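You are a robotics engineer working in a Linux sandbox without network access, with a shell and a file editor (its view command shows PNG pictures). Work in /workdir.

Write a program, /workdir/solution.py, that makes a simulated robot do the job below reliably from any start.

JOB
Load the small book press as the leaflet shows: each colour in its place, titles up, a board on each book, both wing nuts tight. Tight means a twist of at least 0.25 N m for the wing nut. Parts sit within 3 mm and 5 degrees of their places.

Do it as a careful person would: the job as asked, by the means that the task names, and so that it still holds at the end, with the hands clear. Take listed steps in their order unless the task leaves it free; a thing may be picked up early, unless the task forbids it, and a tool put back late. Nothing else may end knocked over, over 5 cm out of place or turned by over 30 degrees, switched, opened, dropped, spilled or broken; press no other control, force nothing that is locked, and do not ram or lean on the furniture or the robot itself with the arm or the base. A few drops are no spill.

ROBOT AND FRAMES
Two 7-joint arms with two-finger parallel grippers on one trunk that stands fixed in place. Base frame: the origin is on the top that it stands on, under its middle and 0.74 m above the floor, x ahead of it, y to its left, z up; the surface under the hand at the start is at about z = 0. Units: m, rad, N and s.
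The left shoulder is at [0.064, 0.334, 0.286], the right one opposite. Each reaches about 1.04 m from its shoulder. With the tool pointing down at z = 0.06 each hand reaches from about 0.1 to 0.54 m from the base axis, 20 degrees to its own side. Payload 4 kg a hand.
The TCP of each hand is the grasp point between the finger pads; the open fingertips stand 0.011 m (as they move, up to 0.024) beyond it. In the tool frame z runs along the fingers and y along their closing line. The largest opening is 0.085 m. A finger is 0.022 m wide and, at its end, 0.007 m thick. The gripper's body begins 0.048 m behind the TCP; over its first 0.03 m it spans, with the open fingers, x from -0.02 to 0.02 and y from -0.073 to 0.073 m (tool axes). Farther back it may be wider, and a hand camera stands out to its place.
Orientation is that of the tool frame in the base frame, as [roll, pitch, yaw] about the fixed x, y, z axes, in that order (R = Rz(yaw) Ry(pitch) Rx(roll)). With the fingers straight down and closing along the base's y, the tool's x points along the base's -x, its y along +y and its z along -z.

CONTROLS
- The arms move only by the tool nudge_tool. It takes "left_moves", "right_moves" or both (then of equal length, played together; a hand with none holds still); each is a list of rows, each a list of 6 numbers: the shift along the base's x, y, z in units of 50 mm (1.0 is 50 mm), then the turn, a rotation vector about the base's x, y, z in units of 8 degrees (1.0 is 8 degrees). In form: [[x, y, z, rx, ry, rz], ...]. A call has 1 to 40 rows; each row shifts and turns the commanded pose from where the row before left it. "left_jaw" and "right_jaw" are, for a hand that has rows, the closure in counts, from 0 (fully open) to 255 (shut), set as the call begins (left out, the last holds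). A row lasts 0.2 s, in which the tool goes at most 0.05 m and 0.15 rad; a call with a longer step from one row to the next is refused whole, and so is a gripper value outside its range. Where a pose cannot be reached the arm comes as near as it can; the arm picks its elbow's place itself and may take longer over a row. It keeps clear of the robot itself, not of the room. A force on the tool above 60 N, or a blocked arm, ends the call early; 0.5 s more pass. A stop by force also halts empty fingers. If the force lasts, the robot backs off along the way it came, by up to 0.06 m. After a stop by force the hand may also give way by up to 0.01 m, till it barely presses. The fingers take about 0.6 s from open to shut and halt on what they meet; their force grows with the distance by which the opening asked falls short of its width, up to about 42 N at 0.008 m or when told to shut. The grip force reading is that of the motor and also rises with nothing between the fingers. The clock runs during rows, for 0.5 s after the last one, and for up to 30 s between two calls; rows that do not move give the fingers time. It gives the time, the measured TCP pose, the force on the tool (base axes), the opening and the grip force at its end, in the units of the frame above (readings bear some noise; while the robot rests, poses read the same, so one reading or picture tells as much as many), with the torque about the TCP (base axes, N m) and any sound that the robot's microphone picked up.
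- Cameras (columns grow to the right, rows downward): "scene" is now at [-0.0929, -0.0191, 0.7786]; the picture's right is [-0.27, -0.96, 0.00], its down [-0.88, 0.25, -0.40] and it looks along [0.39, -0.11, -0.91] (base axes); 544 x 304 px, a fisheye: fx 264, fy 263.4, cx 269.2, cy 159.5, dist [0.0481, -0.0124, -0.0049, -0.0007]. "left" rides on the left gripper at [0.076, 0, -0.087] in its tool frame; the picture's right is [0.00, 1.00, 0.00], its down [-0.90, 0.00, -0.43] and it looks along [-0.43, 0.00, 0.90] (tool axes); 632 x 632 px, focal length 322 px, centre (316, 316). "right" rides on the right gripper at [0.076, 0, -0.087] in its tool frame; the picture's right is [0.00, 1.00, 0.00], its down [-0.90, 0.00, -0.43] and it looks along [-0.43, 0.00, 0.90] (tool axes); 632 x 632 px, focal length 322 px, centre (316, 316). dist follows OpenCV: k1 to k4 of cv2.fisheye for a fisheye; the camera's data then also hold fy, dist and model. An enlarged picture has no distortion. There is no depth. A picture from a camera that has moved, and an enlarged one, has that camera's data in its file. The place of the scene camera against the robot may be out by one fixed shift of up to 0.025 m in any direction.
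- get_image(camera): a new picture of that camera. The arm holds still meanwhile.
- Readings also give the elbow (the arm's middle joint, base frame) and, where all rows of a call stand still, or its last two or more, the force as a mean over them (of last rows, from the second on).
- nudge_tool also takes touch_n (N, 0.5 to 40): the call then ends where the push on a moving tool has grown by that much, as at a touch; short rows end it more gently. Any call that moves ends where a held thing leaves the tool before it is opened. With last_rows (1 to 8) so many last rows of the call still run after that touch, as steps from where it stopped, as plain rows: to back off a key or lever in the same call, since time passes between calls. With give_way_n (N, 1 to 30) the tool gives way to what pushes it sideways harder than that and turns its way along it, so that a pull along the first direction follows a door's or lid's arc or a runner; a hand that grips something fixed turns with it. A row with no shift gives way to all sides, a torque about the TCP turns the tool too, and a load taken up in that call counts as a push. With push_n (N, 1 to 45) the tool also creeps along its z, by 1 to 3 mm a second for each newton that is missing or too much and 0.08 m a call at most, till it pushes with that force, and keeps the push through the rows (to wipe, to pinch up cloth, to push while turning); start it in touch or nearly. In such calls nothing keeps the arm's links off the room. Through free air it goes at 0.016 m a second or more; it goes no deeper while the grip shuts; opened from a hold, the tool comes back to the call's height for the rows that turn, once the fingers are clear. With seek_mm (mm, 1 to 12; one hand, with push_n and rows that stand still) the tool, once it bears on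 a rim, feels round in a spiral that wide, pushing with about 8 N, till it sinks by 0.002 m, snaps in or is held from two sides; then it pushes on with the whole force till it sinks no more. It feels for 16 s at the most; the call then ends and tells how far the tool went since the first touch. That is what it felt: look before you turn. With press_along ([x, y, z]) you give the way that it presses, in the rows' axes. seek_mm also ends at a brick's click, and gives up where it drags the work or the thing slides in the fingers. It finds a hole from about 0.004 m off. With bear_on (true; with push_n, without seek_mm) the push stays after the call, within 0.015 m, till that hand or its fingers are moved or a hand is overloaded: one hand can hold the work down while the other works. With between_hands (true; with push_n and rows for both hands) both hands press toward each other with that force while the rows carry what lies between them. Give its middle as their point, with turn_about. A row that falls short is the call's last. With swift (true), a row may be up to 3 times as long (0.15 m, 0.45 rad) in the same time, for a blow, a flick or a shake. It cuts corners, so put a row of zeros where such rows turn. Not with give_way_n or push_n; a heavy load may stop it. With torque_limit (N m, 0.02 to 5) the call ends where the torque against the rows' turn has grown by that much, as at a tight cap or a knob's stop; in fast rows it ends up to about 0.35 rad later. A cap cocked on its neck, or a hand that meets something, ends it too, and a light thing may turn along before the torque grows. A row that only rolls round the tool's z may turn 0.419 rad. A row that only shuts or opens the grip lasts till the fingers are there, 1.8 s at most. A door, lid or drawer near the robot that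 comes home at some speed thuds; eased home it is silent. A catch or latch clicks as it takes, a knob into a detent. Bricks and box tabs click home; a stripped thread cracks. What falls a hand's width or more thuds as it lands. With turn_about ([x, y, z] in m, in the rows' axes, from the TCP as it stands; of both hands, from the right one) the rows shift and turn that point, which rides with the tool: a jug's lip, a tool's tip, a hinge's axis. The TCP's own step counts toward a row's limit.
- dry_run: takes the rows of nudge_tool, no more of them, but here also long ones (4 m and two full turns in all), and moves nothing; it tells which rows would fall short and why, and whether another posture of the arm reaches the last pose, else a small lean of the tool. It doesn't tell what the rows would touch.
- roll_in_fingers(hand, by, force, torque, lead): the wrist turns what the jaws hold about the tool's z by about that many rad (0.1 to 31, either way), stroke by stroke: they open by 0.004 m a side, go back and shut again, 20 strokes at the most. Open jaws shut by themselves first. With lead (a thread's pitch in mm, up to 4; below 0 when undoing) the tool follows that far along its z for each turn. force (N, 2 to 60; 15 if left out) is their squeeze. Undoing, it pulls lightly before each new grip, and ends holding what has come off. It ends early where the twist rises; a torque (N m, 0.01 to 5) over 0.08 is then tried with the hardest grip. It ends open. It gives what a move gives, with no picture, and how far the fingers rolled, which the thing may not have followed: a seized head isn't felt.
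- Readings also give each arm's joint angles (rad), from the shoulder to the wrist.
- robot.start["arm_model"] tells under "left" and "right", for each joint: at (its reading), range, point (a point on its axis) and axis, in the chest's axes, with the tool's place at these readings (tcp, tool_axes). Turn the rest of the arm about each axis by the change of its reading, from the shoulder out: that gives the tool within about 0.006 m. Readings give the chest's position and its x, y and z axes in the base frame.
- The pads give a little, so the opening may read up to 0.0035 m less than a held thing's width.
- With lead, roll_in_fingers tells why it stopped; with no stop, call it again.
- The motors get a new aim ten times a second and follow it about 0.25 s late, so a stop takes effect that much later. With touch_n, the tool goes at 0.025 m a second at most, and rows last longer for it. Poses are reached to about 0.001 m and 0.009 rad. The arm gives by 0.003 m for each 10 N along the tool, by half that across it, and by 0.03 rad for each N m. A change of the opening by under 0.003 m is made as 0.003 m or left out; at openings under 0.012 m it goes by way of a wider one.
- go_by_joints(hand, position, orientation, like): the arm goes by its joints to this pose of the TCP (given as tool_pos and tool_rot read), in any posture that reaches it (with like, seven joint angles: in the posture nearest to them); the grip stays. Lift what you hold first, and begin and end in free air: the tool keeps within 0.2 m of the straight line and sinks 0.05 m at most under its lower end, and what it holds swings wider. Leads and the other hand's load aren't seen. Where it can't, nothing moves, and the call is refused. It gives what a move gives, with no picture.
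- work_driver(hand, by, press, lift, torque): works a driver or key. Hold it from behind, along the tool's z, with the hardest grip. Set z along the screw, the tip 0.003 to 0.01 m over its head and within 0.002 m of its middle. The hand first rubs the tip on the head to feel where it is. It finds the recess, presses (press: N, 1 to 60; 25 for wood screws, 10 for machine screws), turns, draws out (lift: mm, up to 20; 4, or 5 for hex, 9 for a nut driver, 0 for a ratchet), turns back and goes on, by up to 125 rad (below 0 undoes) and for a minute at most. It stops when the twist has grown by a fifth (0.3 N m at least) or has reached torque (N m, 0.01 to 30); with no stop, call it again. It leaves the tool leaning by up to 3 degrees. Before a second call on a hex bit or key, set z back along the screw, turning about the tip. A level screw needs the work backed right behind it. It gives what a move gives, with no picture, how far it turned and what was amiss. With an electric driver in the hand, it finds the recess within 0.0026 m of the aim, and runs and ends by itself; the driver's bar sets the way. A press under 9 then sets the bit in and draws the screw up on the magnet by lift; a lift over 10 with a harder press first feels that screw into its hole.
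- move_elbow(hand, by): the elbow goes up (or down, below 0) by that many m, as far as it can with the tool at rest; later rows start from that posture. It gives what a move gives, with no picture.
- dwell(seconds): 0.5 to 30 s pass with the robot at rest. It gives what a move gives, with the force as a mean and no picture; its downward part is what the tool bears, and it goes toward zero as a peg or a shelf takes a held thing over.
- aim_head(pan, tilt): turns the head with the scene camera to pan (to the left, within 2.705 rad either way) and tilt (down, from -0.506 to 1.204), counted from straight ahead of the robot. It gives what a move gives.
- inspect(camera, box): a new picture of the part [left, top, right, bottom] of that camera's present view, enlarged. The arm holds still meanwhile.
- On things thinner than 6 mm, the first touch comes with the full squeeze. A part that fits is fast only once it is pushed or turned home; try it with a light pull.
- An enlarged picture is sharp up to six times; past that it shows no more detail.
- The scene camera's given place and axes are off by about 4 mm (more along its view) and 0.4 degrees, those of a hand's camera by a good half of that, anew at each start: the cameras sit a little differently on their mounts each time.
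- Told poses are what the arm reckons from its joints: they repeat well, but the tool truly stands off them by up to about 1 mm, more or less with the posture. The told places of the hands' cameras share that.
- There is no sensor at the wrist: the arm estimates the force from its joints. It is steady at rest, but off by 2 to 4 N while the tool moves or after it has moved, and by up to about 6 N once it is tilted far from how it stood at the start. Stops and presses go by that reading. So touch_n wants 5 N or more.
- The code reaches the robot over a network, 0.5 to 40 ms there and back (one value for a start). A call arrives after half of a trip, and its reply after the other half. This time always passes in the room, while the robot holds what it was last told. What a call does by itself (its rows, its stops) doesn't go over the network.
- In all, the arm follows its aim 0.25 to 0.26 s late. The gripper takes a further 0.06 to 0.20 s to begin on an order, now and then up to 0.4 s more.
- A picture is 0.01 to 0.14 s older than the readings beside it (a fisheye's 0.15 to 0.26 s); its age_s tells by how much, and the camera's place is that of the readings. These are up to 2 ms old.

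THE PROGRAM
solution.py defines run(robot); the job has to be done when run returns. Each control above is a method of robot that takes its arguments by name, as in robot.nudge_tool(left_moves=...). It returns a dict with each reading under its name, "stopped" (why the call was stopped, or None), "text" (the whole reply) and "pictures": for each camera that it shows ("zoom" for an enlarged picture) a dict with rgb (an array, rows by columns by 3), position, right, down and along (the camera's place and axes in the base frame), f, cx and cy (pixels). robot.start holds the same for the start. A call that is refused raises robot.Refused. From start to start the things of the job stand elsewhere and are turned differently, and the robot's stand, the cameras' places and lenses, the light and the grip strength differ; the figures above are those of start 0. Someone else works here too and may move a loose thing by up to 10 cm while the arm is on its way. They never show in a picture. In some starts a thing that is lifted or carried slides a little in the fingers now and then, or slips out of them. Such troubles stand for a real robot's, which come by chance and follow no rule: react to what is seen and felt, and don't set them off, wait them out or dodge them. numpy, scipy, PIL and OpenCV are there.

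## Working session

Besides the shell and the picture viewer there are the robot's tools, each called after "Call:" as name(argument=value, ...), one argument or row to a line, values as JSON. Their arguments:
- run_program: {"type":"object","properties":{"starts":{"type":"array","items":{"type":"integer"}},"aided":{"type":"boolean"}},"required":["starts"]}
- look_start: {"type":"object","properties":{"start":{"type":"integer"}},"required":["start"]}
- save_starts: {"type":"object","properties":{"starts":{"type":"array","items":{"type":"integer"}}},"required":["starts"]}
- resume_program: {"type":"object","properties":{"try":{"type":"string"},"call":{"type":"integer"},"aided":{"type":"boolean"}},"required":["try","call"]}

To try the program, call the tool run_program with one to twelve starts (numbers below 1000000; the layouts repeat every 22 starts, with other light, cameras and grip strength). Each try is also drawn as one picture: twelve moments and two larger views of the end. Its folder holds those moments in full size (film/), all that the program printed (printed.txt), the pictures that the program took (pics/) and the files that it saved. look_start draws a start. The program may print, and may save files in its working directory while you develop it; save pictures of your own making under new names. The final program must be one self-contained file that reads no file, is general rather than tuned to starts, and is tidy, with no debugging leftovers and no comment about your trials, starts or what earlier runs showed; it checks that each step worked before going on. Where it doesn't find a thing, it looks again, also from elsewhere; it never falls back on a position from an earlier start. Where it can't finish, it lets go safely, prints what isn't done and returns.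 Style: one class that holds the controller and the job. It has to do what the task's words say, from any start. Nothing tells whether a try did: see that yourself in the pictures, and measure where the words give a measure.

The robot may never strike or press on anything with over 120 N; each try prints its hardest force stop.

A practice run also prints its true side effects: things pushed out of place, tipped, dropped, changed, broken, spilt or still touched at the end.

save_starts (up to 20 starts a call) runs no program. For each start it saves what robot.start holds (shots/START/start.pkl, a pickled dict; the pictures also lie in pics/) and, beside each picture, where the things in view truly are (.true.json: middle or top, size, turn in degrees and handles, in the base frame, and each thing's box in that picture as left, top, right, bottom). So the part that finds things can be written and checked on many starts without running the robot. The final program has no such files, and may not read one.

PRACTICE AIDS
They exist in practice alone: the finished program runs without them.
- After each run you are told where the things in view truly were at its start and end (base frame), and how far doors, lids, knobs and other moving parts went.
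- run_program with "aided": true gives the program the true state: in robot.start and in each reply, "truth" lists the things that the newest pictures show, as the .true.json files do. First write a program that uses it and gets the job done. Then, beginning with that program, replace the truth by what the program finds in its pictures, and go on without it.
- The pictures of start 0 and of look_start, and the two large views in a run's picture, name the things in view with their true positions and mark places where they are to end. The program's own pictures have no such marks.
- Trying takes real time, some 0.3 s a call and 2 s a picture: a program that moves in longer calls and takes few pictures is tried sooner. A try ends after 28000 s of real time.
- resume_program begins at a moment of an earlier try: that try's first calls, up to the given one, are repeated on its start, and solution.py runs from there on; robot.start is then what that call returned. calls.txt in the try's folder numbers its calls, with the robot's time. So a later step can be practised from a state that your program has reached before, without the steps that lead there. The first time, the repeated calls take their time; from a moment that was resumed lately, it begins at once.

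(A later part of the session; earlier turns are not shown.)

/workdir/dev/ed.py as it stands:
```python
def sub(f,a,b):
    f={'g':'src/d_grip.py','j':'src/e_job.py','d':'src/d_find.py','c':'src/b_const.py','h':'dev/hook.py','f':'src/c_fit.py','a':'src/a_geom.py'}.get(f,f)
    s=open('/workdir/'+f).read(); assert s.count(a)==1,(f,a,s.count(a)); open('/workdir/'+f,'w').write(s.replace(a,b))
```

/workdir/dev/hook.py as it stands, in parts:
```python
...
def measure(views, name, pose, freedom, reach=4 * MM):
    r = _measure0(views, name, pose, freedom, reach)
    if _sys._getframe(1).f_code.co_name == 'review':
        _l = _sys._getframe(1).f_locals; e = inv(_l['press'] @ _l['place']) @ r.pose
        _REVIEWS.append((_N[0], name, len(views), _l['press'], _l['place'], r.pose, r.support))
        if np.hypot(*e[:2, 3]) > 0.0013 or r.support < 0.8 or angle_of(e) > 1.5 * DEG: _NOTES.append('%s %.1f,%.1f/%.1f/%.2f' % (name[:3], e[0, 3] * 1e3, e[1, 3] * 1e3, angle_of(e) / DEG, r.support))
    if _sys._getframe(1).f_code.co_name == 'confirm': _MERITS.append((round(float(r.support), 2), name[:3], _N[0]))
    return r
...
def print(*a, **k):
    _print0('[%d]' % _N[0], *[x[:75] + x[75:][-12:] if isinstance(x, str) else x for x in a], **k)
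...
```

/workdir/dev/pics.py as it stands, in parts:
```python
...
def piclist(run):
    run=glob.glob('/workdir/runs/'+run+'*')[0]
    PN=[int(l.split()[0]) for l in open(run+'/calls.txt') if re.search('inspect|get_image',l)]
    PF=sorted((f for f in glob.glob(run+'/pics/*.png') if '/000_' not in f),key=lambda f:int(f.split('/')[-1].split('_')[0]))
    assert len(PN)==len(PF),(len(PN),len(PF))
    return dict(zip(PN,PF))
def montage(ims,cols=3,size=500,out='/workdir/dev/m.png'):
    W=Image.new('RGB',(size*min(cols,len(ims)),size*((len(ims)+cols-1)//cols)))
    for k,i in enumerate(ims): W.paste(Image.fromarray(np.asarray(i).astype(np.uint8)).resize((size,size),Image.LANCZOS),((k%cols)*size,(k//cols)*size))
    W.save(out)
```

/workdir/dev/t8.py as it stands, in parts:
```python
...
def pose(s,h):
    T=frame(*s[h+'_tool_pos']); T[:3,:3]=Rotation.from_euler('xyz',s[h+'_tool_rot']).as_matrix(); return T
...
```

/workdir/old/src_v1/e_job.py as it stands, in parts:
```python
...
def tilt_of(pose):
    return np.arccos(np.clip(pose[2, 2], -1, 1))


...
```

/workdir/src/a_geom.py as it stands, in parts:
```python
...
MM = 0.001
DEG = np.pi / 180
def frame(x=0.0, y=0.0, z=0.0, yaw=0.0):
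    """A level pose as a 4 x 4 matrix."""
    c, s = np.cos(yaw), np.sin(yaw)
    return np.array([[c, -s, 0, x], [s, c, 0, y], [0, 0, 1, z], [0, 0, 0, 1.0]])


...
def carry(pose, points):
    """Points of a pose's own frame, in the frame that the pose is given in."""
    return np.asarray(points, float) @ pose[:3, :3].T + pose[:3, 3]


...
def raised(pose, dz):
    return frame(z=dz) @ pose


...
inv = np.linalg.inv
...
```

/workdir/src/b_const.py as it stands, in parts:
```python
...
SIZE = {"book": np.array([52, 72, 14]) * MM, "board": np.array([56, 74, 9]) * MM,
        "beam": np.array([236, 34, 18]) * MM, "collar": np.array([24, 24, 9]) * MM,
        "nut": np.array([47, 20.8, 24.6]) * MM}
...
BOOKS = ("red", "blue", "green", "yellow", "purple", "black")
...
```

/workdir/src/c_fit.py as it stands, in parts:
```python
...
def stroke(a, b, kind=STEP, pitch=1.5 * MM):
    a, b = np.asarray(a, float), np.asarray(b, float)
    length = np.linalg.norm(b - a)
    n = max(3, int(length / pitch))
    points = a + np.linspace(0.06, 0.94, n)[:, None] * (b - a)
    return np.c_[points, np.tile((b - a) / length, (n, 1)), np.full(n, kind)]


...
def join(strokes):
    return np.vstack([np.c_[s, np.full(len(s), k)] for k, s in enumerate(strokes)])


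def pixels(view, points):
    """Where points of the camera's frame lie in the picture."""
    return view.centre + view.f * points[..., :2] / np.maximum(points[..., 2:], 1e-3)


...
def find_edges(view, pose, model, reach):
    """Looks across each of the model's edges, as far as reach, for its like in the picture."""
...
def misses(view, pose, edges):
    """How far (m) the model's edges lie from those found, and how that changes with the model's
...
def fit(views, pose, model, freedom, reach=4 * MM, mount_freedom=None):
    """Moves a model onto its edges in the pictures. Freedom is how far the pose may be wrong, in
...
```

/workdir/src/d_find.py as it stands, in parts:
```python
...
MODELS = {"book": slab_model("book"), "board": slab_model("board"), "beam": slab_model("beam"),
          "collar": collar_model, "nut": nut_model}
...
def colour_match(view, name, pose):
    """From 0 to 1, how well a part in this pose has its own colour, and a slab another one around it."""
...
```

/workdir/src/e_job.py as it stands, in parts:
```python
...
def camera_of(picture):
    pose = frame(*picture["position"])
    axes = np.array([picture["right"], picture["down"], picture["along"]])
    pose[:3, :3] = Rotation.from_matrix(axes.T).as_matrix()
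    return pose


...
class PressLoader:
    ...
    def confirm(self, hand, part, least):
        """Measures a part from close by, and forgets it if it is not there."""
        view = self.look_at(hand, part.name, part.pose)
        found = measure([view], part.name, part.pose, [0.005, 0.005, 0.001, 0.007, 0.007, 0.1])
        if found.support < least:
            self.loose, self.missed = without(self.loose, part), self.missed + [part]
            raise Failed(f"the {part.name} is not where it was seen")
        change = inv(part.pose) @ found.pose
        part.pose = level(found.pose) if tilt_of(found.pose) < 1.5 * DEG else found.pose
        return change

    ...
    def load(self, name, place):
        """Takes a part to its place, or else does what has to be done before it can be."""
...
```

Call:
run_program(
  starts=[59,60,61,62,63,64],
)

```text
start 59: the program ran to its end; ended at 1557 s after 928 calls; force stops 0; side effects: none; picture: runs/042_start59/film.png
truly, at the start (base frame, m): small book press middle [0.329, -0.069, 0.066], turned 25.0 degrees; miniature book middle [0.351, 0.202, 0.011], turned -88.0 degrees; pressing board middle [0.26, -0.281, 0.009], turned -95.0 degrees; miniature book middle [0.254, 0.284, 0.011], turned -93.0 degrees; pressing board middle [0.256, -0.363, 0.009], turned -92.0 degrees; miniature book middle [0.253, 0.12, 0.011], turned -89.0 degrees; pressing board middle [0.252, -0.445, 0.009], turned -90.0 degrees; miniature book middle [0.351, 0.12, 0.011], turned -88.0 degrees; pressing board middle [0.358, -0.286, 0.009], turned -95.0 degrees; miniature book middle [0.253, 0.202, 0.011], turned -93.0 degrees; pressing board middle [0.354, -0.368, 0.009], turned -92.0 degrees; miniature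 book middle [0.352, 0.284, 0.011], turned -89.0 degrees; pressing board middle [0.35, -0.45, 0.009], turned -90.0 degrees; press beam middle [0.437, -0.372, 0.013], turned -93.0 degrees; steel collar middle [0.432, 0.226, 0.009], turned -90.0 degrees; steel collar middle [0.431, 0.176, 0.009], turned -90.0 degrees
truly, at the end (base frame, m): small book press middle [0.329, -0.069, 0.066], turned 25.0 degrees; miniature book middle [0.292, -0.086, 0.029], turned 25.0 degrees; pressing board middle [0.368, -0.052, 0.086], turned 25.0 degrees; miniature book middle [0.367, -0.051, 0.029], turned 24.0 degrees; pressing board middle [0.292, -0.086, 0.086], turned 24.0 degrees; miniature book middle [0.292, -0.087, 0.052], turned 25.0 degrees; pressing board middle [0.367, -0.051, 0.063], turned 24.0 degrees; miniature book middle [0.369, -0.051, 0.052], turned 24.0 degrees; pressing board middle [0.369, -0.052, 0.04], turned -156.0 degrees; miniature book middle [0.292, -0.086, 0.075], turned 25.0 degrees; pressing board middle [0.292, -0.086, 0.04], turned 25.0 degrees; miniature book middle [0.368, -0.052, 0.075], turned 25.0 degrees; pressing board middle [0.293, -0.087, 0.063], turned 25.0 degrees; press beam middle [0.33, -0.069, 0.1], turned 24.0 degrees; steel collar middle [0.422, -0.027, 0.113], turned -96.0 degrees; steel collar middle [0.237, -0.112, 0.113], turned -126.0 degrees
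Setback: the right hand did not get to its aim (stopped in row 7 (right hand): the held thing left the tool; the commanded pose is now the measured one).
Setback: the board is not where it was seen.
The press is loaded and both wing nuts are tight.

start 60: the program ran to its end; ended at 1511 s after 964 calls; force stops 0; side effects: none; picture: runs/042_start60/film.png
truly, at the start (base frame, m): small book press middle [0.372, -0.116, 0.066], turned -85.0 degrees; miniature book middle [0.37, 0.17, 0.011], turned -88.0 degrees; pressing board middle [0.255, -0.332, 0.009], turned -93.0 degrees; miniature book middle [0.272, 0.252, 0.011], turned -93.0 degrees; pressing board middle [0.253, -0.414, 0.009], turned -90.0 degrees; miniature book middle [0.272, 0.088, 0.011], turned -89.0 degrees; pressing board middle [0.251, -0.496, 0.009], turned -88.0 degrees; miniature book middle [0.37, 0.088, 0.011], turned -88.0 degrees; pressing board middle [0.353, -0.334, 0.009], turned -93.0 degrees; miniature book middle [0.272, 0.17, 0.011], turned -93.0 degrees; pressing board middle [0.351, -0.416, 0.009], turned -90.0 degrees; miniature book middle [0.37, 0.252, 0.011], turned -89.0 degrees; pressing board middle [0.349, -0.498, 0.009], turned -88.0 degrees; press beam middle [0.434, -0.418, 0.013], turned -91.0 degrees; steel collar middle [0.45, 0.195, 0.009], turned -90.0 degrees; steel collar middle [0.45, 0.145, 0.009], turned -90.0 degrees
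truly, at the end (base frame, m): small book press middle [0.372, -0.116, 0.066], turned -85.0 degrees; pressing board middle [0.376, -0.158, 0.063], turned -85.0 degrees; miniature book middle [0.377, -0.157, 0.029], turned -85.0 degrees; pressing board middle [0.376, -0.158, 0.086], turned -85.0 degrees; miniature book middle [0.369, -0.074, 0.052], turned -85.0 degrees; pressing board middle [0.369, -0.074, 0.086], turned -85.0 degrees; miniature book middle [0.377, -0.157, 0.052], turned -85.0 degrees; pressing board middle [0.377, -0.157, 0.04], turned -85.0 degrees; miniature book middle [0.369, -0.074, 0.075], turned -85.0 degrees; pressing board middle [0.37, -0.074, 0.04], turned -85.0 degrees; miniature book middle [0.377, -0.158, 0.075], turned -85.0 degrees; pressing board middle [0.369, -0.074, 0.063], turned -84.0 degrees; press beam middle [0.372, -0.116, 0.099], turned 95.0 degrees; steel collar middle [0.382, -0.217, 0.113], turned -115.0 degrees; wing nut middle [0.363, -0.014, 0.129], turned 30.0 degrees; wing nut middle [0.382, -0.217, 0.13], turned -51.0 degrees
Setback: the board is not where it was seen.
The press is loaded and both wing nuts are tight.

start 61: the program ran to its end; ended at 1595 s after 1007 calls; force stops 0; side effects: none; picture: runs/042_start61/film.png
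truly, at the start (base frame, m): small book press middle [0.353, -0.144, 0.066], turned -173.0 degrees; miniature book middle [0.35, 0.162, 0.011], turned -87.0 degrees; pressing board middle [0.258, -0.329, 0.009], turned -92.0 degrees; miniature book middle [0.251, 0.243, 0.011], turned -92.0 degrees; pressing board middle [0.258, -0.411, 0.009], turned -89.0 degrees; miniature book middle [0.253, 0.079, 0.011], turned -88.0 degrees; pressing board middle [0.259, -0.493, 0.009], turned -87.0 degrees; miniature book middle [0.351, 0.081, 0.011], turned -87.0 degrees; pressing board middle [0.356, -0.328, 0.009], turned -92.0 degrees; miniature book middle [0.252, 0.161, 0.011], turned -92.0 degrees; pressing board middle [0.356, -0.41, 0.009], turned -89.0 degrees; miniature book middle [0.349, 0.244, 0.011], turned -88.0 degrees; pressing board middle [0.357, -0.492, 0.009], turned -87.0 degrees; press beam middle [0.439, -0.41, 0.013], turned -90.0 degrees; steel collar middle [0.43, 0.189, 0.009], turned -89.0 degrees; steel collar middle [0.431, 0.139, 0.009], turned -89.0 degrees
truly, at the end (base frame, m): small book press middle [0.353, -0.145, 0.066], turned -173.0 degrees; miniature book middle [0.395, -0.139, 0.029], turned -173.0 degrees; pressing board middle [0.395, -0.139, 0.086], turned 7.0 degrees; pressing board middle [0.312, -0.15, 0.063], turned 7.0 degrees; miniature book middle [0.394, -0.139, 0.052], turned -174.0 degrees; pressing board middle [0.395, -0.139, 0.04], turned 7.0 degrees; miniature book middle [0.311, -0.149, 0.052], turned -173.0 degrees; pressing board middle [0.394, -0.139, 0.063], turned 7.0 degrees; miniature book middle [0.395, -0.14, 0.075], turned -174.0 degrees; pressing board middle [0.311, -0.149, 0.086], turned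 7.0 degrees; miniature book middle [0.311, -0.15, 0.075], turned -173.0 degrees; pressing board middle [0.311, -0.149, 0.04], turned 7.0 degrees; press beam middle [0.353, -0.144, 0.1], turned 7.0 degrees; steel collar middle [0.251, -0.157, 0.113], turned -143.0 degrees; wing nut middle [0.252, -0.157, 0.129], turned -137.0 degrees; book tray middle [0.335, 0.162, 0.005], turned -89.0 degrees
Setback: the board is not where it was seen.
Setback: the board is not where it was seen.
The press is loaded and both wing nuts are tight.

start 62: the program ran to its end; ended at 1575 s after 935 calls; force stops 0; side effects: none; picture: runs/042_start62/film.png
truly, at the start (base frame, m): small book press middle [0.326, -0.156, 0.066], turned -164.0 degrees; miniature book middle [0.36, 0.155, 0.011], turned -89.0 degrees; pressing board middle [0.256, -0.329, 0.009], turned -89.0 degrees; miniature book middle [0.263, 0.238, 0.011], turned -94.0 degrees; pressing board middle [0.261, -0.411, 0.009], turned -86.0 degrees; miniature book middle [0.261, 0.074, 0.011], turned -90.0 degrees; pressing board middle [0.266, -0.493, 0.009], turned -84.0 degrees; miniature book middle [0.359, 0.073, 0.011], turned -89.0 degrees; pressing board middle [0.354, -0.323, 0.009], turned -89.0 degrees; miniature book middle [0.262, 0.156, 0.011], turned -94.0 degrees; pressing board middle [0.359, -0.405, 0.009], turned -86.0 degrees; miniature book middle [0.361, 0.237, 0.011], turned -90.0 degrees; pressing board middle [0.364, -0.487, 0.009], turned -84.0 degrees; press beam middle [0.442, -0.4, 0.013], turned -87.0 degrees; steel collar middle [0.44, 0.18, 0.009], turned -91.0 degrees; steel collar middle [0.44, 0.13, 0.009], turned -91.0 degrees
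truly, at the end (base frame, m): small book press middle [0.326, -0.156, 0.066], turned -165.0 degrees; miniature book middle [0.366, -0.145, 0.029], turned -164.0 degrees; pressing board middle [0.286, -0.168, 0.063], turned 16.0 degrees; pressing board middle [0.286, -0.167, 0.086], turned 16.0 degrees; miniature book middle [0.367, -0.146, 0.052], turned -165.0 degrees; pressing board middle [0.367, -0.144, 0.086], turned 15.0 degrees; miniature book middle [0.285, -0.167, 0.052], turned -165.0 degrees; pressing board middle [0.366, -0.146, 0.04], turned 16.0 degrees; miniature book middle [0.366, -0.145, 0.075], turned -165.0 degrees; pressing board middle [0.286, -0.167, 0.04], turned 16.0 degrees; miniature book middle [0.286, -0.167, 0.075], turned -165.0 degrees; pressing board middle [0.367, -0.145, 0.063], turned 16.0 degrees; press beam middle [0.326, -0.155, 0.099], turned 16.0 degrees; steel collar middle [0.228, -0.183, 0.113], turned -136.0 degrees; wing nut middle [0.425, -0.129, 0.129], turned 42.0 degrees; wing nut middle [0.228, -0.183, 0.13], turned -45.0 degrees
Setback: the yellow is not where it was seen.
Setback: the board is not in the fingers.
Setback: the board is not where it was seen.
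The press is loaded and both wing nuts are tight.

start 63: the program ran to its end; ended at 1424 s after 896 calls; force stops 0; side effects: none; picture: runs/042_start63/film.png
truly, at the start (base frame, m): small book press middle [0.352, -0.144, 0.066], turned 177.0 degrees; miniature book middle [0.354, 0.151, 0.011], turned -86.0 degrees; pressing board middle [0.264, -0.324, 0.009], turned -98.0 degrees; miniature book middle [0.252, 0.229, 0.011], turned -91.0 degrees; pressing board middle [0.255, -0.406, 0.009], turned -95.0 degrees; miniature book middle [0.259, 0.065, 0.011], turned -87.0 degrees; pressing board middle [0.246, -0.487, 0.009], turned -93.0 degrees; miniature book middle [0.357, 0.069, 0.011], turned -86.0 degrees; pressing board middle [0.361, -0.335, 0.009], turned -98.0 degrees; miniature book middle [0.256, 0.147, 0.011], turned -91.0 degrees; pressing board middle [0.352, -0.416, 0.009], turned -95.0 degrees; miniature book middle [0.35, 0.233, 0.011], turned -87.0 degrees; pressing board middle [0.343, -0.498, 0.009], turned -93.0 degrees; press beam middle [0.435, -0.425, 0.013], turned -96.0 degrees; steel collar middle [0.433, 0.179, 0.009], turned -88.0 degrees; steel collar middle [0.435, 0.129, 0.009], turned -88.0 degrees
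truly, at the end (base frame, m): small book press middle [0.352, -0.144, 0.066], turned 177.0 degrees; miniature book middle [0.393, -0.146, 0.029], turned 177.0 degrees; pressing board middle [0.393, -0.145, 0.063], turned -3.0 degrees; pressing board middle [0.309, -0.14, 0.086], turned -3.0 degrees; miniature book middle [0.393, -0.146, 0.052], turned 177.0 degrees; pressing board middle [0.394, -0.145, 0.04], turned -3.0 degrees; miniature book middle [0.31, -0.141, 0.052], turned 177.0 degrees; pressing board middle [0.309, -0.141, 0.04], turned -3.0 degrees; miniature book middle [0.393, -0.146, 0.075], turned 177.0 degrees; pressing board middle [0.309, -0.141, 0.063], turned -3.0 degrees; miniature book middle [0.31, -0.141, 0.075], turned 177.0 degrees; pressing board middle [0.393, -0.146, 0.086], turned -3.0 degrees; press beam middle [0.352, -0.143, 0.1], turned -3.0 degrees; steel collar middle [0.453, -0.15, 0.113], turned -121.0 degrees; steel collar middle [0.25, -0.138, 0.113], turned -121.0 degrees; wing nut middle [0.453, -0.149, 0.13], turned 103.0 degrees
Setback: the board is not where it was seen.
The press is loaded and both wing nuts are tight.

start 64: the program ran to its end; ended at 2047 s after 1076 calls; force stops 0; side effects: none; picture: runs/042_start64/film.png
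truly, at the start (base frame, m): small book press middle [0.299, -0.121, 0.066], turned -155.0 degrees; miniature book middle [0.37, 0.17, 0.011], turned -88.0 degrees; pressing board middle [0.266, -0.304, 0.009], turned -95.0 degrees; miniature book middle [0.272, 0.252, 0.011], turned -93.0 degrees; pressing board middle [0.261, -0.385, 0.009], turned -92.0 degrees; miniature book middle [0.272, 0.088, 0.011], turned -89.0 degrees; pressing board middle [0.257, -0.467, 0.009], turned -90.0 degrees; miniature book middle [0.37, 0.088, 0.011], turned -88.0 degrees; pressing board middle [0.363, -0.308, 0.009], turned -95.0 degrees; miniature book middle [0.272, 0.17, 0.011], turned -93.0 degrees; pressing board middle [0.359, -0.39, 0.009], turned -92.0 degrees; miniature book middle [0.37, 0.252, 0.011], turned -89.0 degrees; pressing board middle [0.355, -0.472, 0.009], turned -90.0 degrees; press beam middle [0.442, -0.395, 0.013], turned -93.0 degrees; steel collar middle [0.45, 0.195, 0.009], turned -90.0 degrees; steel collar middle [0.45, 0.145, 0.009], turned -90.0 degrees
truly, at the end (base frame, m): small book press middle [0.299, -0.121, 0.066], turned -155.0 degrees; miniature book middle [0.338, -0.104, 0.029], turned -155.0 degrees; pressing board middle [0.338, -0.103, 0.063], turned 25.0 degrees; pressing board middle [0.261, -0.139, 0.086], turned 25.0 degrees; miniature book middle [0.338, -0.104, 0.052], turned -155.0 degrees; pressing board middle [0.336, -0.104, 0.086], turned 24.0 degrees; miniature book middle [0.262, -0.139, 0.052], turned -155.0 degrees; pressing board middle [0.337, -0.103, 0.04], turned 25.0 degrees; miniature book middle [0.337, -0.104, 0.075], turned -156.0 degrees; pressing board middle [0.261, -0.139, 0.04], turned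 25.0 degrees; miniature book middle [0.261, -0.139, 0.075], turned -155.0 degrees; pressing board middle [0.261, -0.14, 0.063], turned 25.0 degrees; press beam middle [0.3, -0.12, 0.1], turned 25.0 degrees; steel collar middle [0.207, -0.163, 0.113], turned -125.0 degrees; steel collar middle [0.392, -0.078, 0.113], turned -133.0 degrees; wing nut middle [0.392, -0.078, 0.129], turned 88.0 degrees
Setback: the left hand did not get to its aim (stopped in row 7 (left hand): the held thing left the tool; the commanded pose is now the measured one).
Setback: the yellow is not where it was seen.
Setback: the left hand did not get to its aim (stopped in row 6 (left hand): the held thing left the tool; the commanded pose is now the measured one).
Setback: the right hand did not get to its aim (stopped in row 6 (right hand): the held thing left the tool; the commanded pose is now the measured one).
Setback: the collar did not come down to its place.
The press is loaded and both wing nuts are tight.
```

```bash
cd /workdir && ls runs/042_start60 && cat dev/pics.py && cat runs/042_start60/printed.txt && head -30 runs/042_start60/calls.txt
```

```text
calls.txt
film
film.png
pics
printed.txt
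solution.py
"""helpers: pictures of a run without hook, by call number"""
import glob,json,re,numpy as np,cv2
from PIL import Image
def piclist(run):
    run=glob.glob('/workdir/runs/'+run+'*')[0]
    PN=[int(l.split()[0]) for l in open(run+'/calls.txt') if re.search('inspect|get_image',l)]
    PF=sorted((f for f in glob.glob(run+'/pics/*.png') if '/000_' not in f),key=lambda f:int(f.split('/')[-1].split('_')[0]))
    assert len(PN)==len(PF),(len(PN),len(PF))
    return dict(zip(PN,PF))
def montage(ims,cols=3,size=500,out='/workdir/dev/m.png'):
    W=Image.new('RGB',(size*min(cols,len(ims)),size*((len(ims)+cols-1)//cols)))
    for k,i in enumerate(ims): W.paste(Image.fromarray(np.asarray(i).astype(np.uint8)).resize((size,size),Image.LANCZOS),((k%cols)*size,(k//cols)*size))
    W.save(out)
Setback: the board is not where it was seen.
The press is loaded and both wing nuts are tight.
1 6.6 s nudge_tool
2 13.1 s nudge_tool
3 13.1 s get_image
4 15.1 s nudge_tool
5 21.4 s nudge_tool
6 21.4 s inspect
7 25.0 s nudge_tool
8 25.0 s inspect
9 28.8 s nudge_tool
10 28.8 s inspect
11 32.4 s nudge_tool
12 32.4 s inspect
13 35.9 s nudge_tool
14 39.0 s go_by_joints
15 42.8 s nudge_tool
16 42.8 s inspect
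17 46.4 s nudge_tool
18 46.4 s inspect
19 50.1 s nudge_tool
20 50.2 s inspect
21 53.7 s nudge_tool
22 53.7 s inspect
23 59.8 s nudge_tool
24 59.9 s get_image
25 61.2 s get_image
26 62.4 s inspect
27 62.5 s inspect
28 62.5 s inspect
29 62.6 s inspect
30 62.6 s inspect
```

View /workdir/runs/042_start64/film.png

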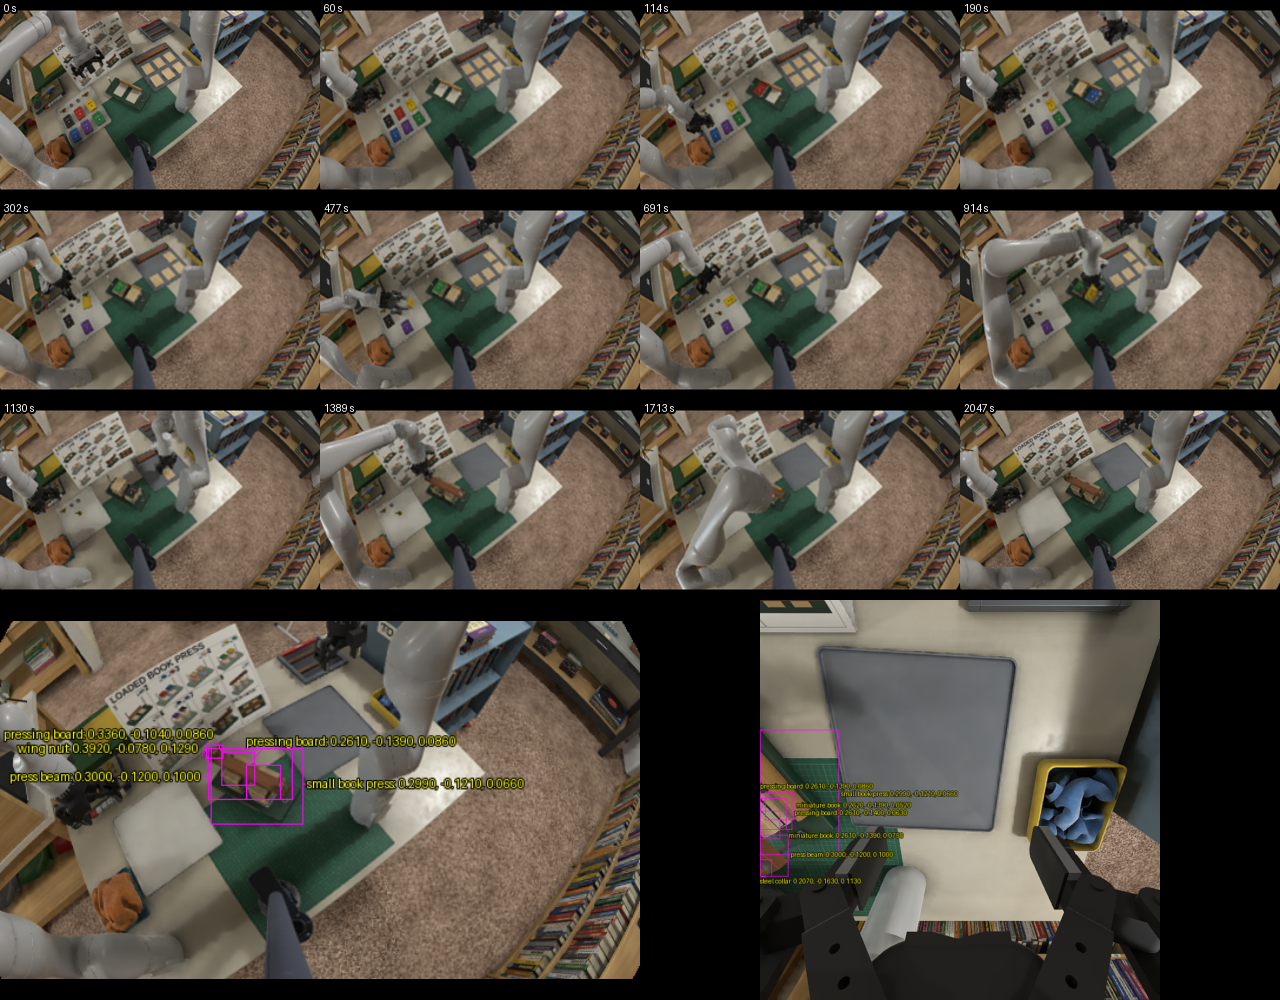

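```bash
cd /workdir && cat > dev/gaps.py <<'E'
import sys,glob,re
for run in sorted(glob.glob('/workdir/runs/'+sys.argv[1]+'*')):
    L=[l.split() for l in open(run+'/calls.txt') if l[0].isdigit()]
    s=''.join({'nudge_tool':'n','inspect':'i','get_image':'g','dry_run':'d','go_by_joints':'J'}.get(l[3],'?') for l in L)
    t=[float(l[1]) for l in L]
    print(run, [(k+1,round(t[k]-t[k-1])) for k in range(1,len(t)) if t[k]-t[k-1]>12])
    print([ (m.start()+1,m.group()) for m in re.finditer('d+(?:J|n){1,4}i(?:nni)?nn+J?n*ininini?',s)])
E
python dev/gaps.py 042
```

```text
/workdir/runs/042_start59 []
[(108, 'dnnninninnnnnininini'), (290, 'dnnninninnnininini')]
/workdir/runs/042_start60 []
[(104, 'dnnninninnnininini')]
/workdir/runs/042_start61 []
[(167, 'dnnninnnininini'), (194, 'dnnninninnnininin')]
/workdir/runs/042_start62 [(162, 15)]
[(146, 'dnnninninnnininini'), (217, 'dnnninninnnnnininini'), (251, 'dnnninnnininini')]
/workdir/runs/042_start63 []
[(273, 'dnnninninnnininini')]
/workdir/runs/042_start64 [(168, 17), (219, 14), (242, 17), (279, 17), (309, 24), (341, 18), (378, 14)]
[(150, 'dnnninninnnnnininini'), (182, 'dnnninninnnnnnnnnnininini'), (219, 'dnnninninnnnnnnnnnininini'), (256, 'dnnninninnnnnnnnnnininini'), (293, 'dnnninninnnininini'), (323, 'dnnninninnnnnininini'), (355, 'dnnninninnnnnnnnnnininini'), (540, 'dnnninninnnnnininini')]
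```

```bash
cd /workdir && python - <<'E'
import sys
sys.path.insert(0,'dev')
from pics import *
ims=[]
for run,cs in (('042_start59',[294,297]),('042_start60',[108,111]),('042_start61',[171,198,201]),('042_start62',[150,153,255]),('042_start63',[277,280])):
    P=piclist(run)
    for c in cs:
        ims.append(Image.open(P[c]).convert('RGB'))
montage(ims,4,380)
E
```

```text
(no output)
```

View /workdir/dev/m.png

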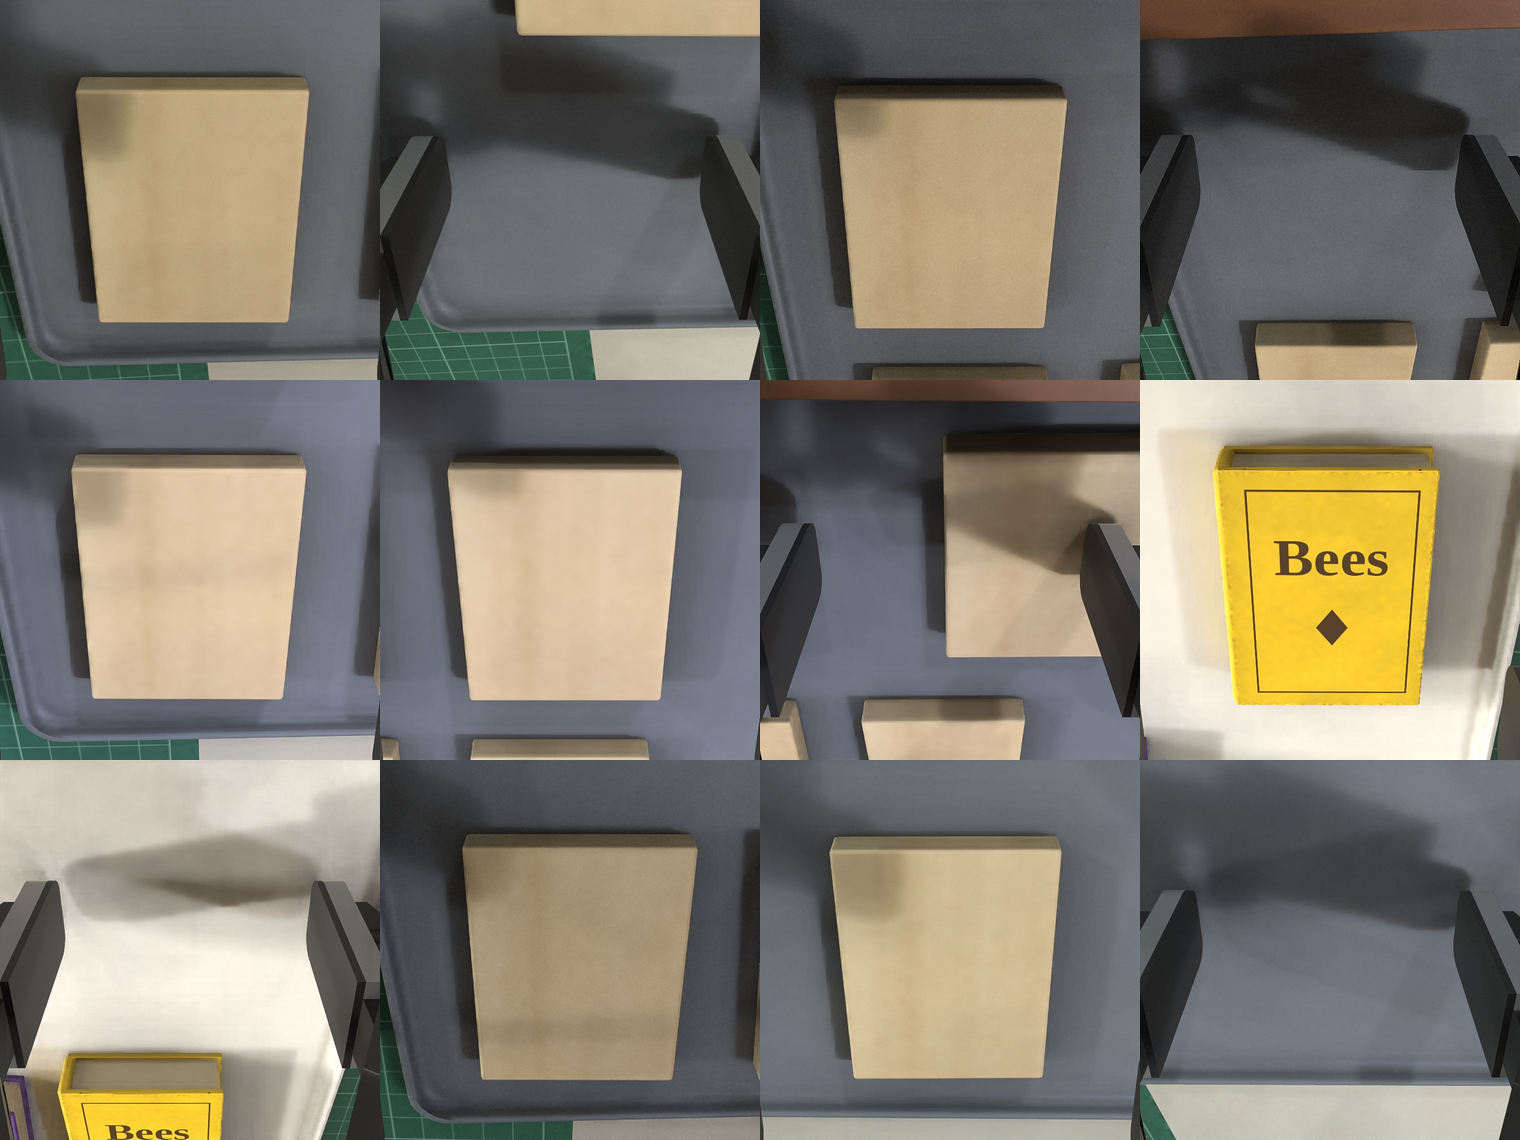

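```bash
cd /workdir && sed -n 283,300p src/e_job.py && cat > dev/off.py <<'E'
"""offline views from a run without hook"""
import sys,glob,json,numpy as np
sys.path.insert(0,'/workdir/dev')
from pics import *
exec(''.join(open(f).read() for f in sorted(glob.glob('/workdir/src/*.py'))))
np.set_printoptions(suppress=True,precision=2,linewidth=200)
def view_of(f):
    J=json.load(open(f[:-4]+'.json')); rgb=np.array(Image.open(f).convert('RGB'))
    return SimpleNamespace(image=rgb.astype(np.float32),camera=camera_of(J),f=J['f'],centre=np.array([J['cx'],J['cy']])-0.5,clear=np.ones(rgb.shape[:2],bool),blurred={},cast=np.zeros(2,np.float32))
def draw(v,pose,model,reach=0.7*MM):
    im=v.image.astype(np.uint8).copy(); k=2; im=cv2.resize(im,None,fx=k,fy=k,interpolation=cv2.INTER_CUBIC)
    e=find_edges(v,pose,model,reach); m=misses(v,pose,e)[0]
    grain=max(0.12*MM,0.45*np.linalg.norm(v.camera[:3,3]-pose[:3,3])/v.f)
    uv=pixels(v,carry(inv(v.camera)@pose,e.points))
    for p,w,d in zip(uv,e.weight,m):
        cv2.circle(im,tuple(int(round(x)) for x in (p+0.5)*k-0.5),2,(0,160,0) if w>0 and abs(d)<2.5*grain else (255,0,0) if w>0 else (0,0,255),-1)
    return im
E
python - <<'E'
exec(open('/workdir/dev/off.py').read())
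ims=[]
for run,c,xy,yaw in (('042_start61',171,(0.258,-0.329),-92),('042_start62',255,(0.256,-0.329),-89),('042_start59',294,(0.26,-0.281),-95)):
    v=view_of(piclist(run)[c])
    for z in (0.002,0.0045,0.007):
        p=measure([v],'board',frame(*xy,z,yaw*DEG),[0.005,0.005,0.001,0.007,0.007,0.1])
        print(run,z,p.pose[:3,3]*1e3,tilt_of(p.pose)/DEG,p.support,p.strength)
        if z==0.0045: ims.append(draw(v,p.pose,MODELS['board']))
montage(ims,3,640)
E
```

```text
        load = [SimpleNamespace(name=name, pose=press @ place) for name, place in self.loaded]
        return ((self.area is None or self.beyond(middle) < 0.12)
                and gaps(press, BASE, middle[None])[0] > 0 and not any(overlap(part, each) for each in load)
                and sum(each.name == part.name and overlap(part, each) for each in self.missed) < 2)

    def wanted(self, part, besides=()):
        """Whether a sighting could be one of the parts that are still unaccounted for."""
        return (self.missing(part.name) > sum(each.name == part.name for each in besides) and self.believable(part)
                and not any(overlap(part, each) for each in [*self.loose, *besides]))

    def survey(self, names):
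        """Looks over both trays, and then closely at whatever may be a missing part."""
        guesses = []
        for hand in HANDS:
            self.park(hand)
        for hand in HANDS:
            view = self.look(hand)
            guesses += [SimpleNamespace(name=name, pose=pose, score=score, hand=hand) for name in names
042_start61 0.002 [ 255.88 -329.03    2.06] 0.021533395407039736 0.46411483253588515 0.46411484
042_start61 0.0045 [ 257.7  -328.53    5.05] 0.1394710455264543 0.8229665071770335 0.8229665
042_start61 0.007 [ 257.88 -328.54    5.47] 0.10285815523382554 0.8229665071770335 0.8229665
042_start62 0.002 [ 254.13 -329.52    2.  ] 0.040469660343813114 0.5885167464114832 0.5885168
042_start62 0.0045 [ 255.27 -330.      5.2 ] 0.022168050993698153 0.7033492822966507 0.6354971
042_start62 0.007 [ 256.57 -330.29    7.22] 0.07291148484453233 0.8229665071770335 0.8229665
042_start59 0.002 [ 259.86 -279.61    2.  ] 0.005016871150693151 0.41148325358851673 0.41148326
042_start59 0.0045 [ 260.89 -279.33    4.31] 0.03180020660400269 0.6602870813397129 0.65036404
042_start59 0.007 [ 260.9  -279.85    7.03] 0.016120093666117143 0.41148325358851673 0.3157664
```

View /workdir/dev/m.png

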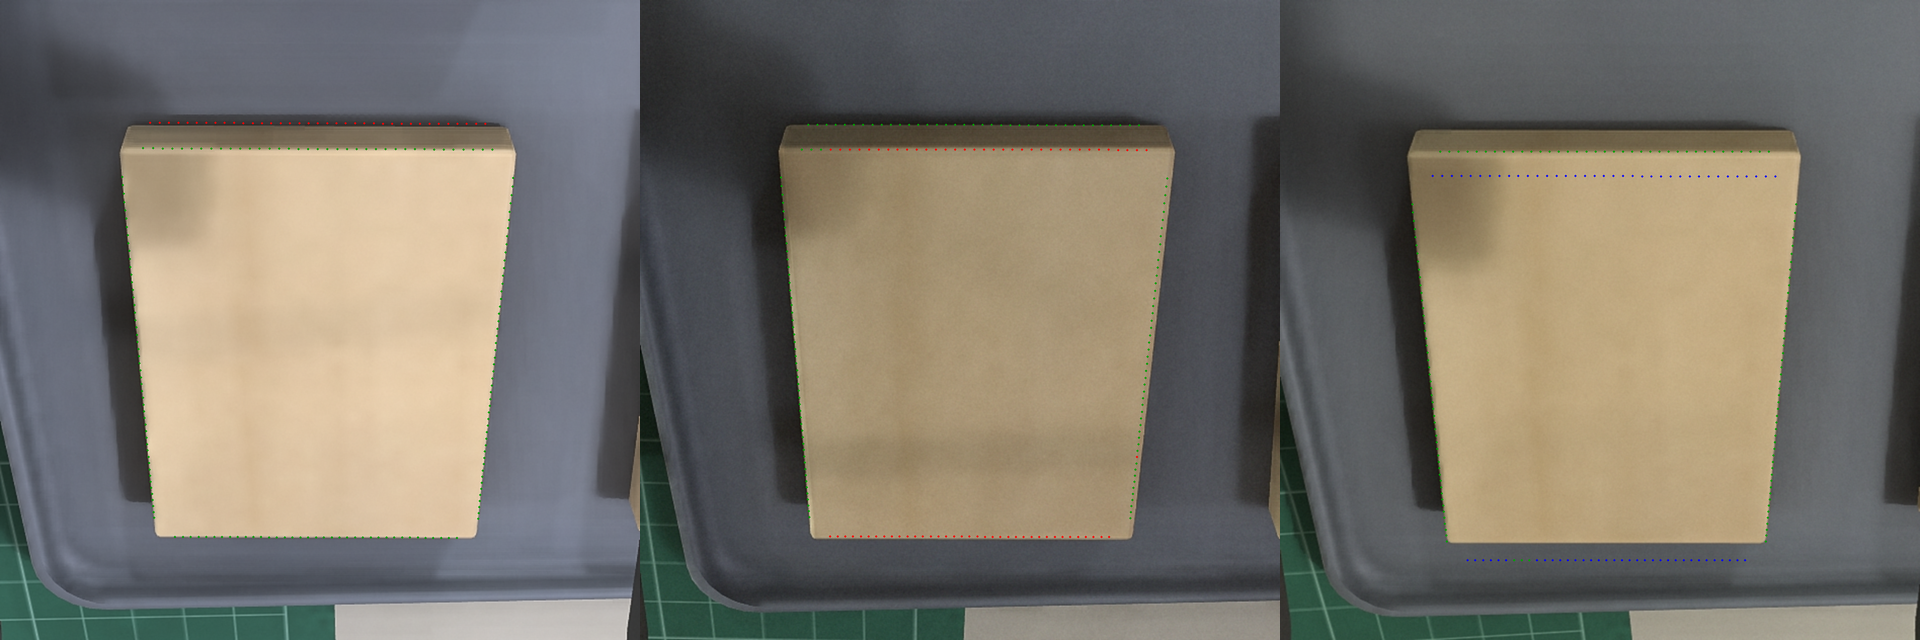

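```bash
cd /workdir && cat > dev/conf.py <<'E'
"""board confirms from runs with hook: builds a data set"""
exec(open('/workdir/dev/off.py').read())
import pickle
out=[]
for run in sorted(glob.glob('/workdir/runs/03[5-8]*')+glob.glob('/workdir/runs/041*')):
    try: D=pickle.load(open(run+'/log.pkl','rb')); P=piclist(run.split('/')[-1])
    except Exception as e: print(run,'skip'); continue
    L={e[0]:e for e in D['log']}
    seen=set()
    for x in D['fits']:
        n=x['n']
        if x['model'].startswith('slab_model') and n not in seen and n>2 and L[n][1]=='inspect' and L[n-1][1]=='nudge_tool' and x['start'][2,3]<0.012 and x['camera'][2,3]<0.2 and n in P:
            seen.add(n)
            v=view_of(P[n]); v.camera=x['camera']; v.cast=x['cast']; v.clear=np.unpackbits(x['clear'])[:v.clear.size].reshape(v.clear.shape)>0
            names=[k for k in ('board',)+BOOKS if colour_match(v,k,x['pose'])>0.5]
            if names==['board']:
                out.append(dict(run=run[14:],n=n,f=P[n],camera=x['camera'],cast=x['cast'],clear=x['clear'],start=x['start'],pose=x['pose'],support=x['support']))
pickle.dump(out,open('/workdir/dev/conf.pkl','wb'))
print(len(out))
hi=[o for o in out if o['camera'][2,3]>0.14]; lo=[o for o in out if o['camera'][2,3]<=0.14]
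for s in (hi,lo):
    print(len(s),np.percentile([o['support'] for o in s],[0,2,5,10,25,50,75]),np.percentile([o['start'][2,3]*1e3 for o in s],[0,10,50,90,100]),np.percentile([o['pose'][2,3]*1e3 for o in s],[0,10,50,90,100]))
E
python dev/conf.py
```

```text
/workdir/runs/035_start18 skip
/workdir/runs/036_start17 skip
/workdir/runs/037_start18 skip
142
73 [0.64 0.75 0.82 0.82 0.82 0.82 0.87] [1.32 2.85 3.54 4.4  4.96] [2.04 3.27 3.83 4.57 4.82]
69 [0.11 0.82 0.83 0.83 0.84 0.86 0.91] [2.5  3.28 3.83 4.54 4.82] [3.04 3.15 3.65 4.27 4.55]
```

```bash
cd /workdir && cat > dev/round.py <<'E'
exec(open('/workdir/dev/off.py').read())
import pickle
from multiprocessing import Pool
S=pickle.load(open('/workdir/dev/conf.pkl','rb'))
def rounded_model(kind,r):
    size = SIZE[kind]
    half, middle = size / 2, np.array([0, 0, size[2] / 2])
    def model(eye):
        toward = eye - middle
        def shows(axis, sign):
            return (sign * toward[axis] - half[axis]) * np.delete(size, axis).min() > 0.5 * MM * np.linalg.norm(toward)
        strokes = []
        for (along, a, b), sign_a, sign_b in product(((0, 1, 2), (1, 0, 2), (2, 0, 1)), (-1, 1), (-1, 1)):
            if (shows(a, sign_a) or shows(b, sign_b)) and (along < 2 or abs(toward[2]) < np.hypot(*toward[:2])):
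                ends = np.zeros((2, 3))
                ends[:, along], ends[:, a], ends[:, b] = (-1, 1), sign_a, sign_b
                ray=(toward-ends[0]*half)*ends[0]
                n=np.zeros(3); n[[a,b]]=(1,1) if shows(a, sign_a) and shows(b, sign_b) else np.abs(ray[[b,a]])
                strokes.append(stroke(*(middle + ends * (half-r+r*n/np.linalg.norm(n))), pitch=3 * MM if kind == "beam" else 1.5 * MM))
        return join(strokes)
    return model
def one(o):
    v=view_of(o['f']); v.camera=o['camera']; v.cast=o['cast']; v.clear=np.unpackbits(o['clear'])[:v.clear.size].reshape(v.clear.shape)>0
    R=[]
    for r in RS:
        m=MODELS['board'] if r is None else rounded_model('board',r*MM)
        p=fit([v],o['start'],m,[0.005,0.005,0.001,0.007,0.007,0.1])
        e=find_edges(v,p.pose,m,0.7*MM); mm=misses(v,p.pose,e)[0]
        R.append([p.support,p.pose[2,3]*1e3,np.sqrt(np.average(mm**2,weights=e.weight+1e-9))*1e3,o['camera'][2,3]>0.14])
    return R
RS=[None,0.6,0.9,1.2,1.5,2.0]
if __name__=='__main__':
    R=np.array(Pool(4).map(one,S))
    for hi in (1,0):
        for k,r in enumerate(RS):
            X=R[R[:,0,3]==hi,k]
            print(hi,r,'support',np.percentile(X[:,0],[0,2,5,10,25,50]),'z',np.percentile(X[:,1],[5,50,95]),'rms',np.percentile(X[:,2],[10,50,90]))
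E
python dev/round.py
```

```text
1 None support [0.18 0.25 0.68 0.82 0.82 0.82] z [3.1  3.83 4.71] rms [0.12 0.16 0.19]
1 0.6 support [0.19 0.26 0.82 0.82 0.82 0.86] z [2.83 3.65 4.57] rms [0.11 0.15 0.18]
1 0.9 support [0.19 0.25 0.75 0.82 0.82 0.93] z [3.14 3.91 4.7 ] rms [0.1  0.14 0.17]
1 1.2 support [0.17 0.26 0.62 0.82 0.85 0.97] z [3.4  4.21 4.99] rms [0.08 0.12 0.16]
1 1.5 support [0.17 0.25 0.59 0.62 0.9  1.  ] z [2.45 4.37 5.3 ] rms [0.07 0.11 0.21]
1 2.0 support [0.17 0.25 0.59 0.59 0.65 0.82] z [2.5  4.38 5.59] rms [0.04 0.18 0.25]
0 None support [0.11 0.44 0.83 0.83 0.84 0.86] z [3.08 3.65 4.33] rms [0.1  0.17 0.21]
0 0.6 support [0.11 0.43 0.82 0.83 0.83 0.86] z [3.11 3.67 4.37] rms [0.1  0.17 0.21]
0 0.9 support [0.08 0.43 0.83 0.83 0.83 0.88] z [3.36 3.9  4.61] rms [0.1  0.15 0.21]
0 1.2 support [0.12 0.44 0.83 0.83 0.86 0.94] z [3.6  4.15 4.85] rms [0.07 0.12 0.17]
0 1.5 support [0.1  0.44 0.83 0.86 0.96 1.  ] z [3.85 4.4  5.09] rms [0.04 0.09 0.14]
0 2.0 support [0.14 0.35 0.66 0.83 0.87 1.  ] z [3.95 4.79 5.5 ] rms [0.04 0.09 0.17]
```

```bash
cd /workdir && python - <<'E'
import sys
sys.path.insert(0,'dev')
from ed import sub
sub('j','''        found = measure([view], part.name, part.pose, [0.005, 0.005, 0.001, 0.007, 0.007, 0.1])
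        if found.support < least:
            self.loose,''','''        for rise in (0, 2 * MM, -2 * MM):  # a look from afar tells the height least well
            found = measure([view], part.name, raised(part.pose, rise), [0.005, 0.005, 0.001, 0.007, 0.007, 0.1])
            if found.support >= least:
                break
        else:
            self.loose,''')
from pics import *
L=[l.split() for l in open('runs/042_start64/calls.txt') if l[0].isdigit()]
s=''.join({'nudge_tool':'n','inspect':'i','get_image':'g','dry_run':'d','go_by_joints':'J'}.get(l[3],'?') for l in L)
for k in range(600,900,50): print(k+1,s[k:k+50])
E
grep -v "^[0-9]* [0-9.]* s [a-z_]*$" runs/042_start64/calls.txt | head -20
```

```text
601 nnnindnnninninnnninnnnnnnnninininininininidninninn
651 nninnnnnnnnidnnninninnnninnnnnnnnidnnninninnnninnn
701 nnnnnnnnnnnnnnnnnnnnnnnnnnnnnnnnnnnnnnnnnnnnnnndnn
751 ninninnnninnnnnnnnnnnnnnnnnnnnnnnnnnnnnnnnnnnnnnnn
801 nnnnnnnnnnnninnnnnnnnnnnnnnnnnnnnnnnnnnnnnnnnnnnnn
851 nninnnnnnnnnnnnnnnnnnnnnnnnnnnnnnnnnninnnnnnnnnnnn
```

```bash
cd /workdir && python - <<'E'
import sys
sys.path.insert(0,'dev')
from pics import *
P=piclist('042_start64')
cs=[c for c in P if 615<c<665]
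print(cs)
montage([Image.open(P[c]).convert('RGB') for c in cs],5,320)
E
sed -n 618,634p runs/042_start64/calls.txt
```

```text
[618, 628, 630, 632, 634, 636, 638, 640, 642, 645, 648, 653, 662]
618 1307.2 s inspect
619 1308.5 s nudge_tool
620 1309.5 s nudge_tool
621 1310.4 s nudge_tool
622 1312.9 s nudge_tool
623 1314.6 s nudge_tool
624 1316.9 s nudge_tool
625 1319.3 s nudge_tool
626 1320.8 s nudge_tool
627 1325.8 s nudge_tool
628 1325.8 s inspect
629 1330.6 s nudge_tool
630 1330.6 s inspect
631 1335.4 s nudge_tool
632 1335.4 s inspect
633 1345.6 s nudge_tool
634 1345.6 s inspect
```

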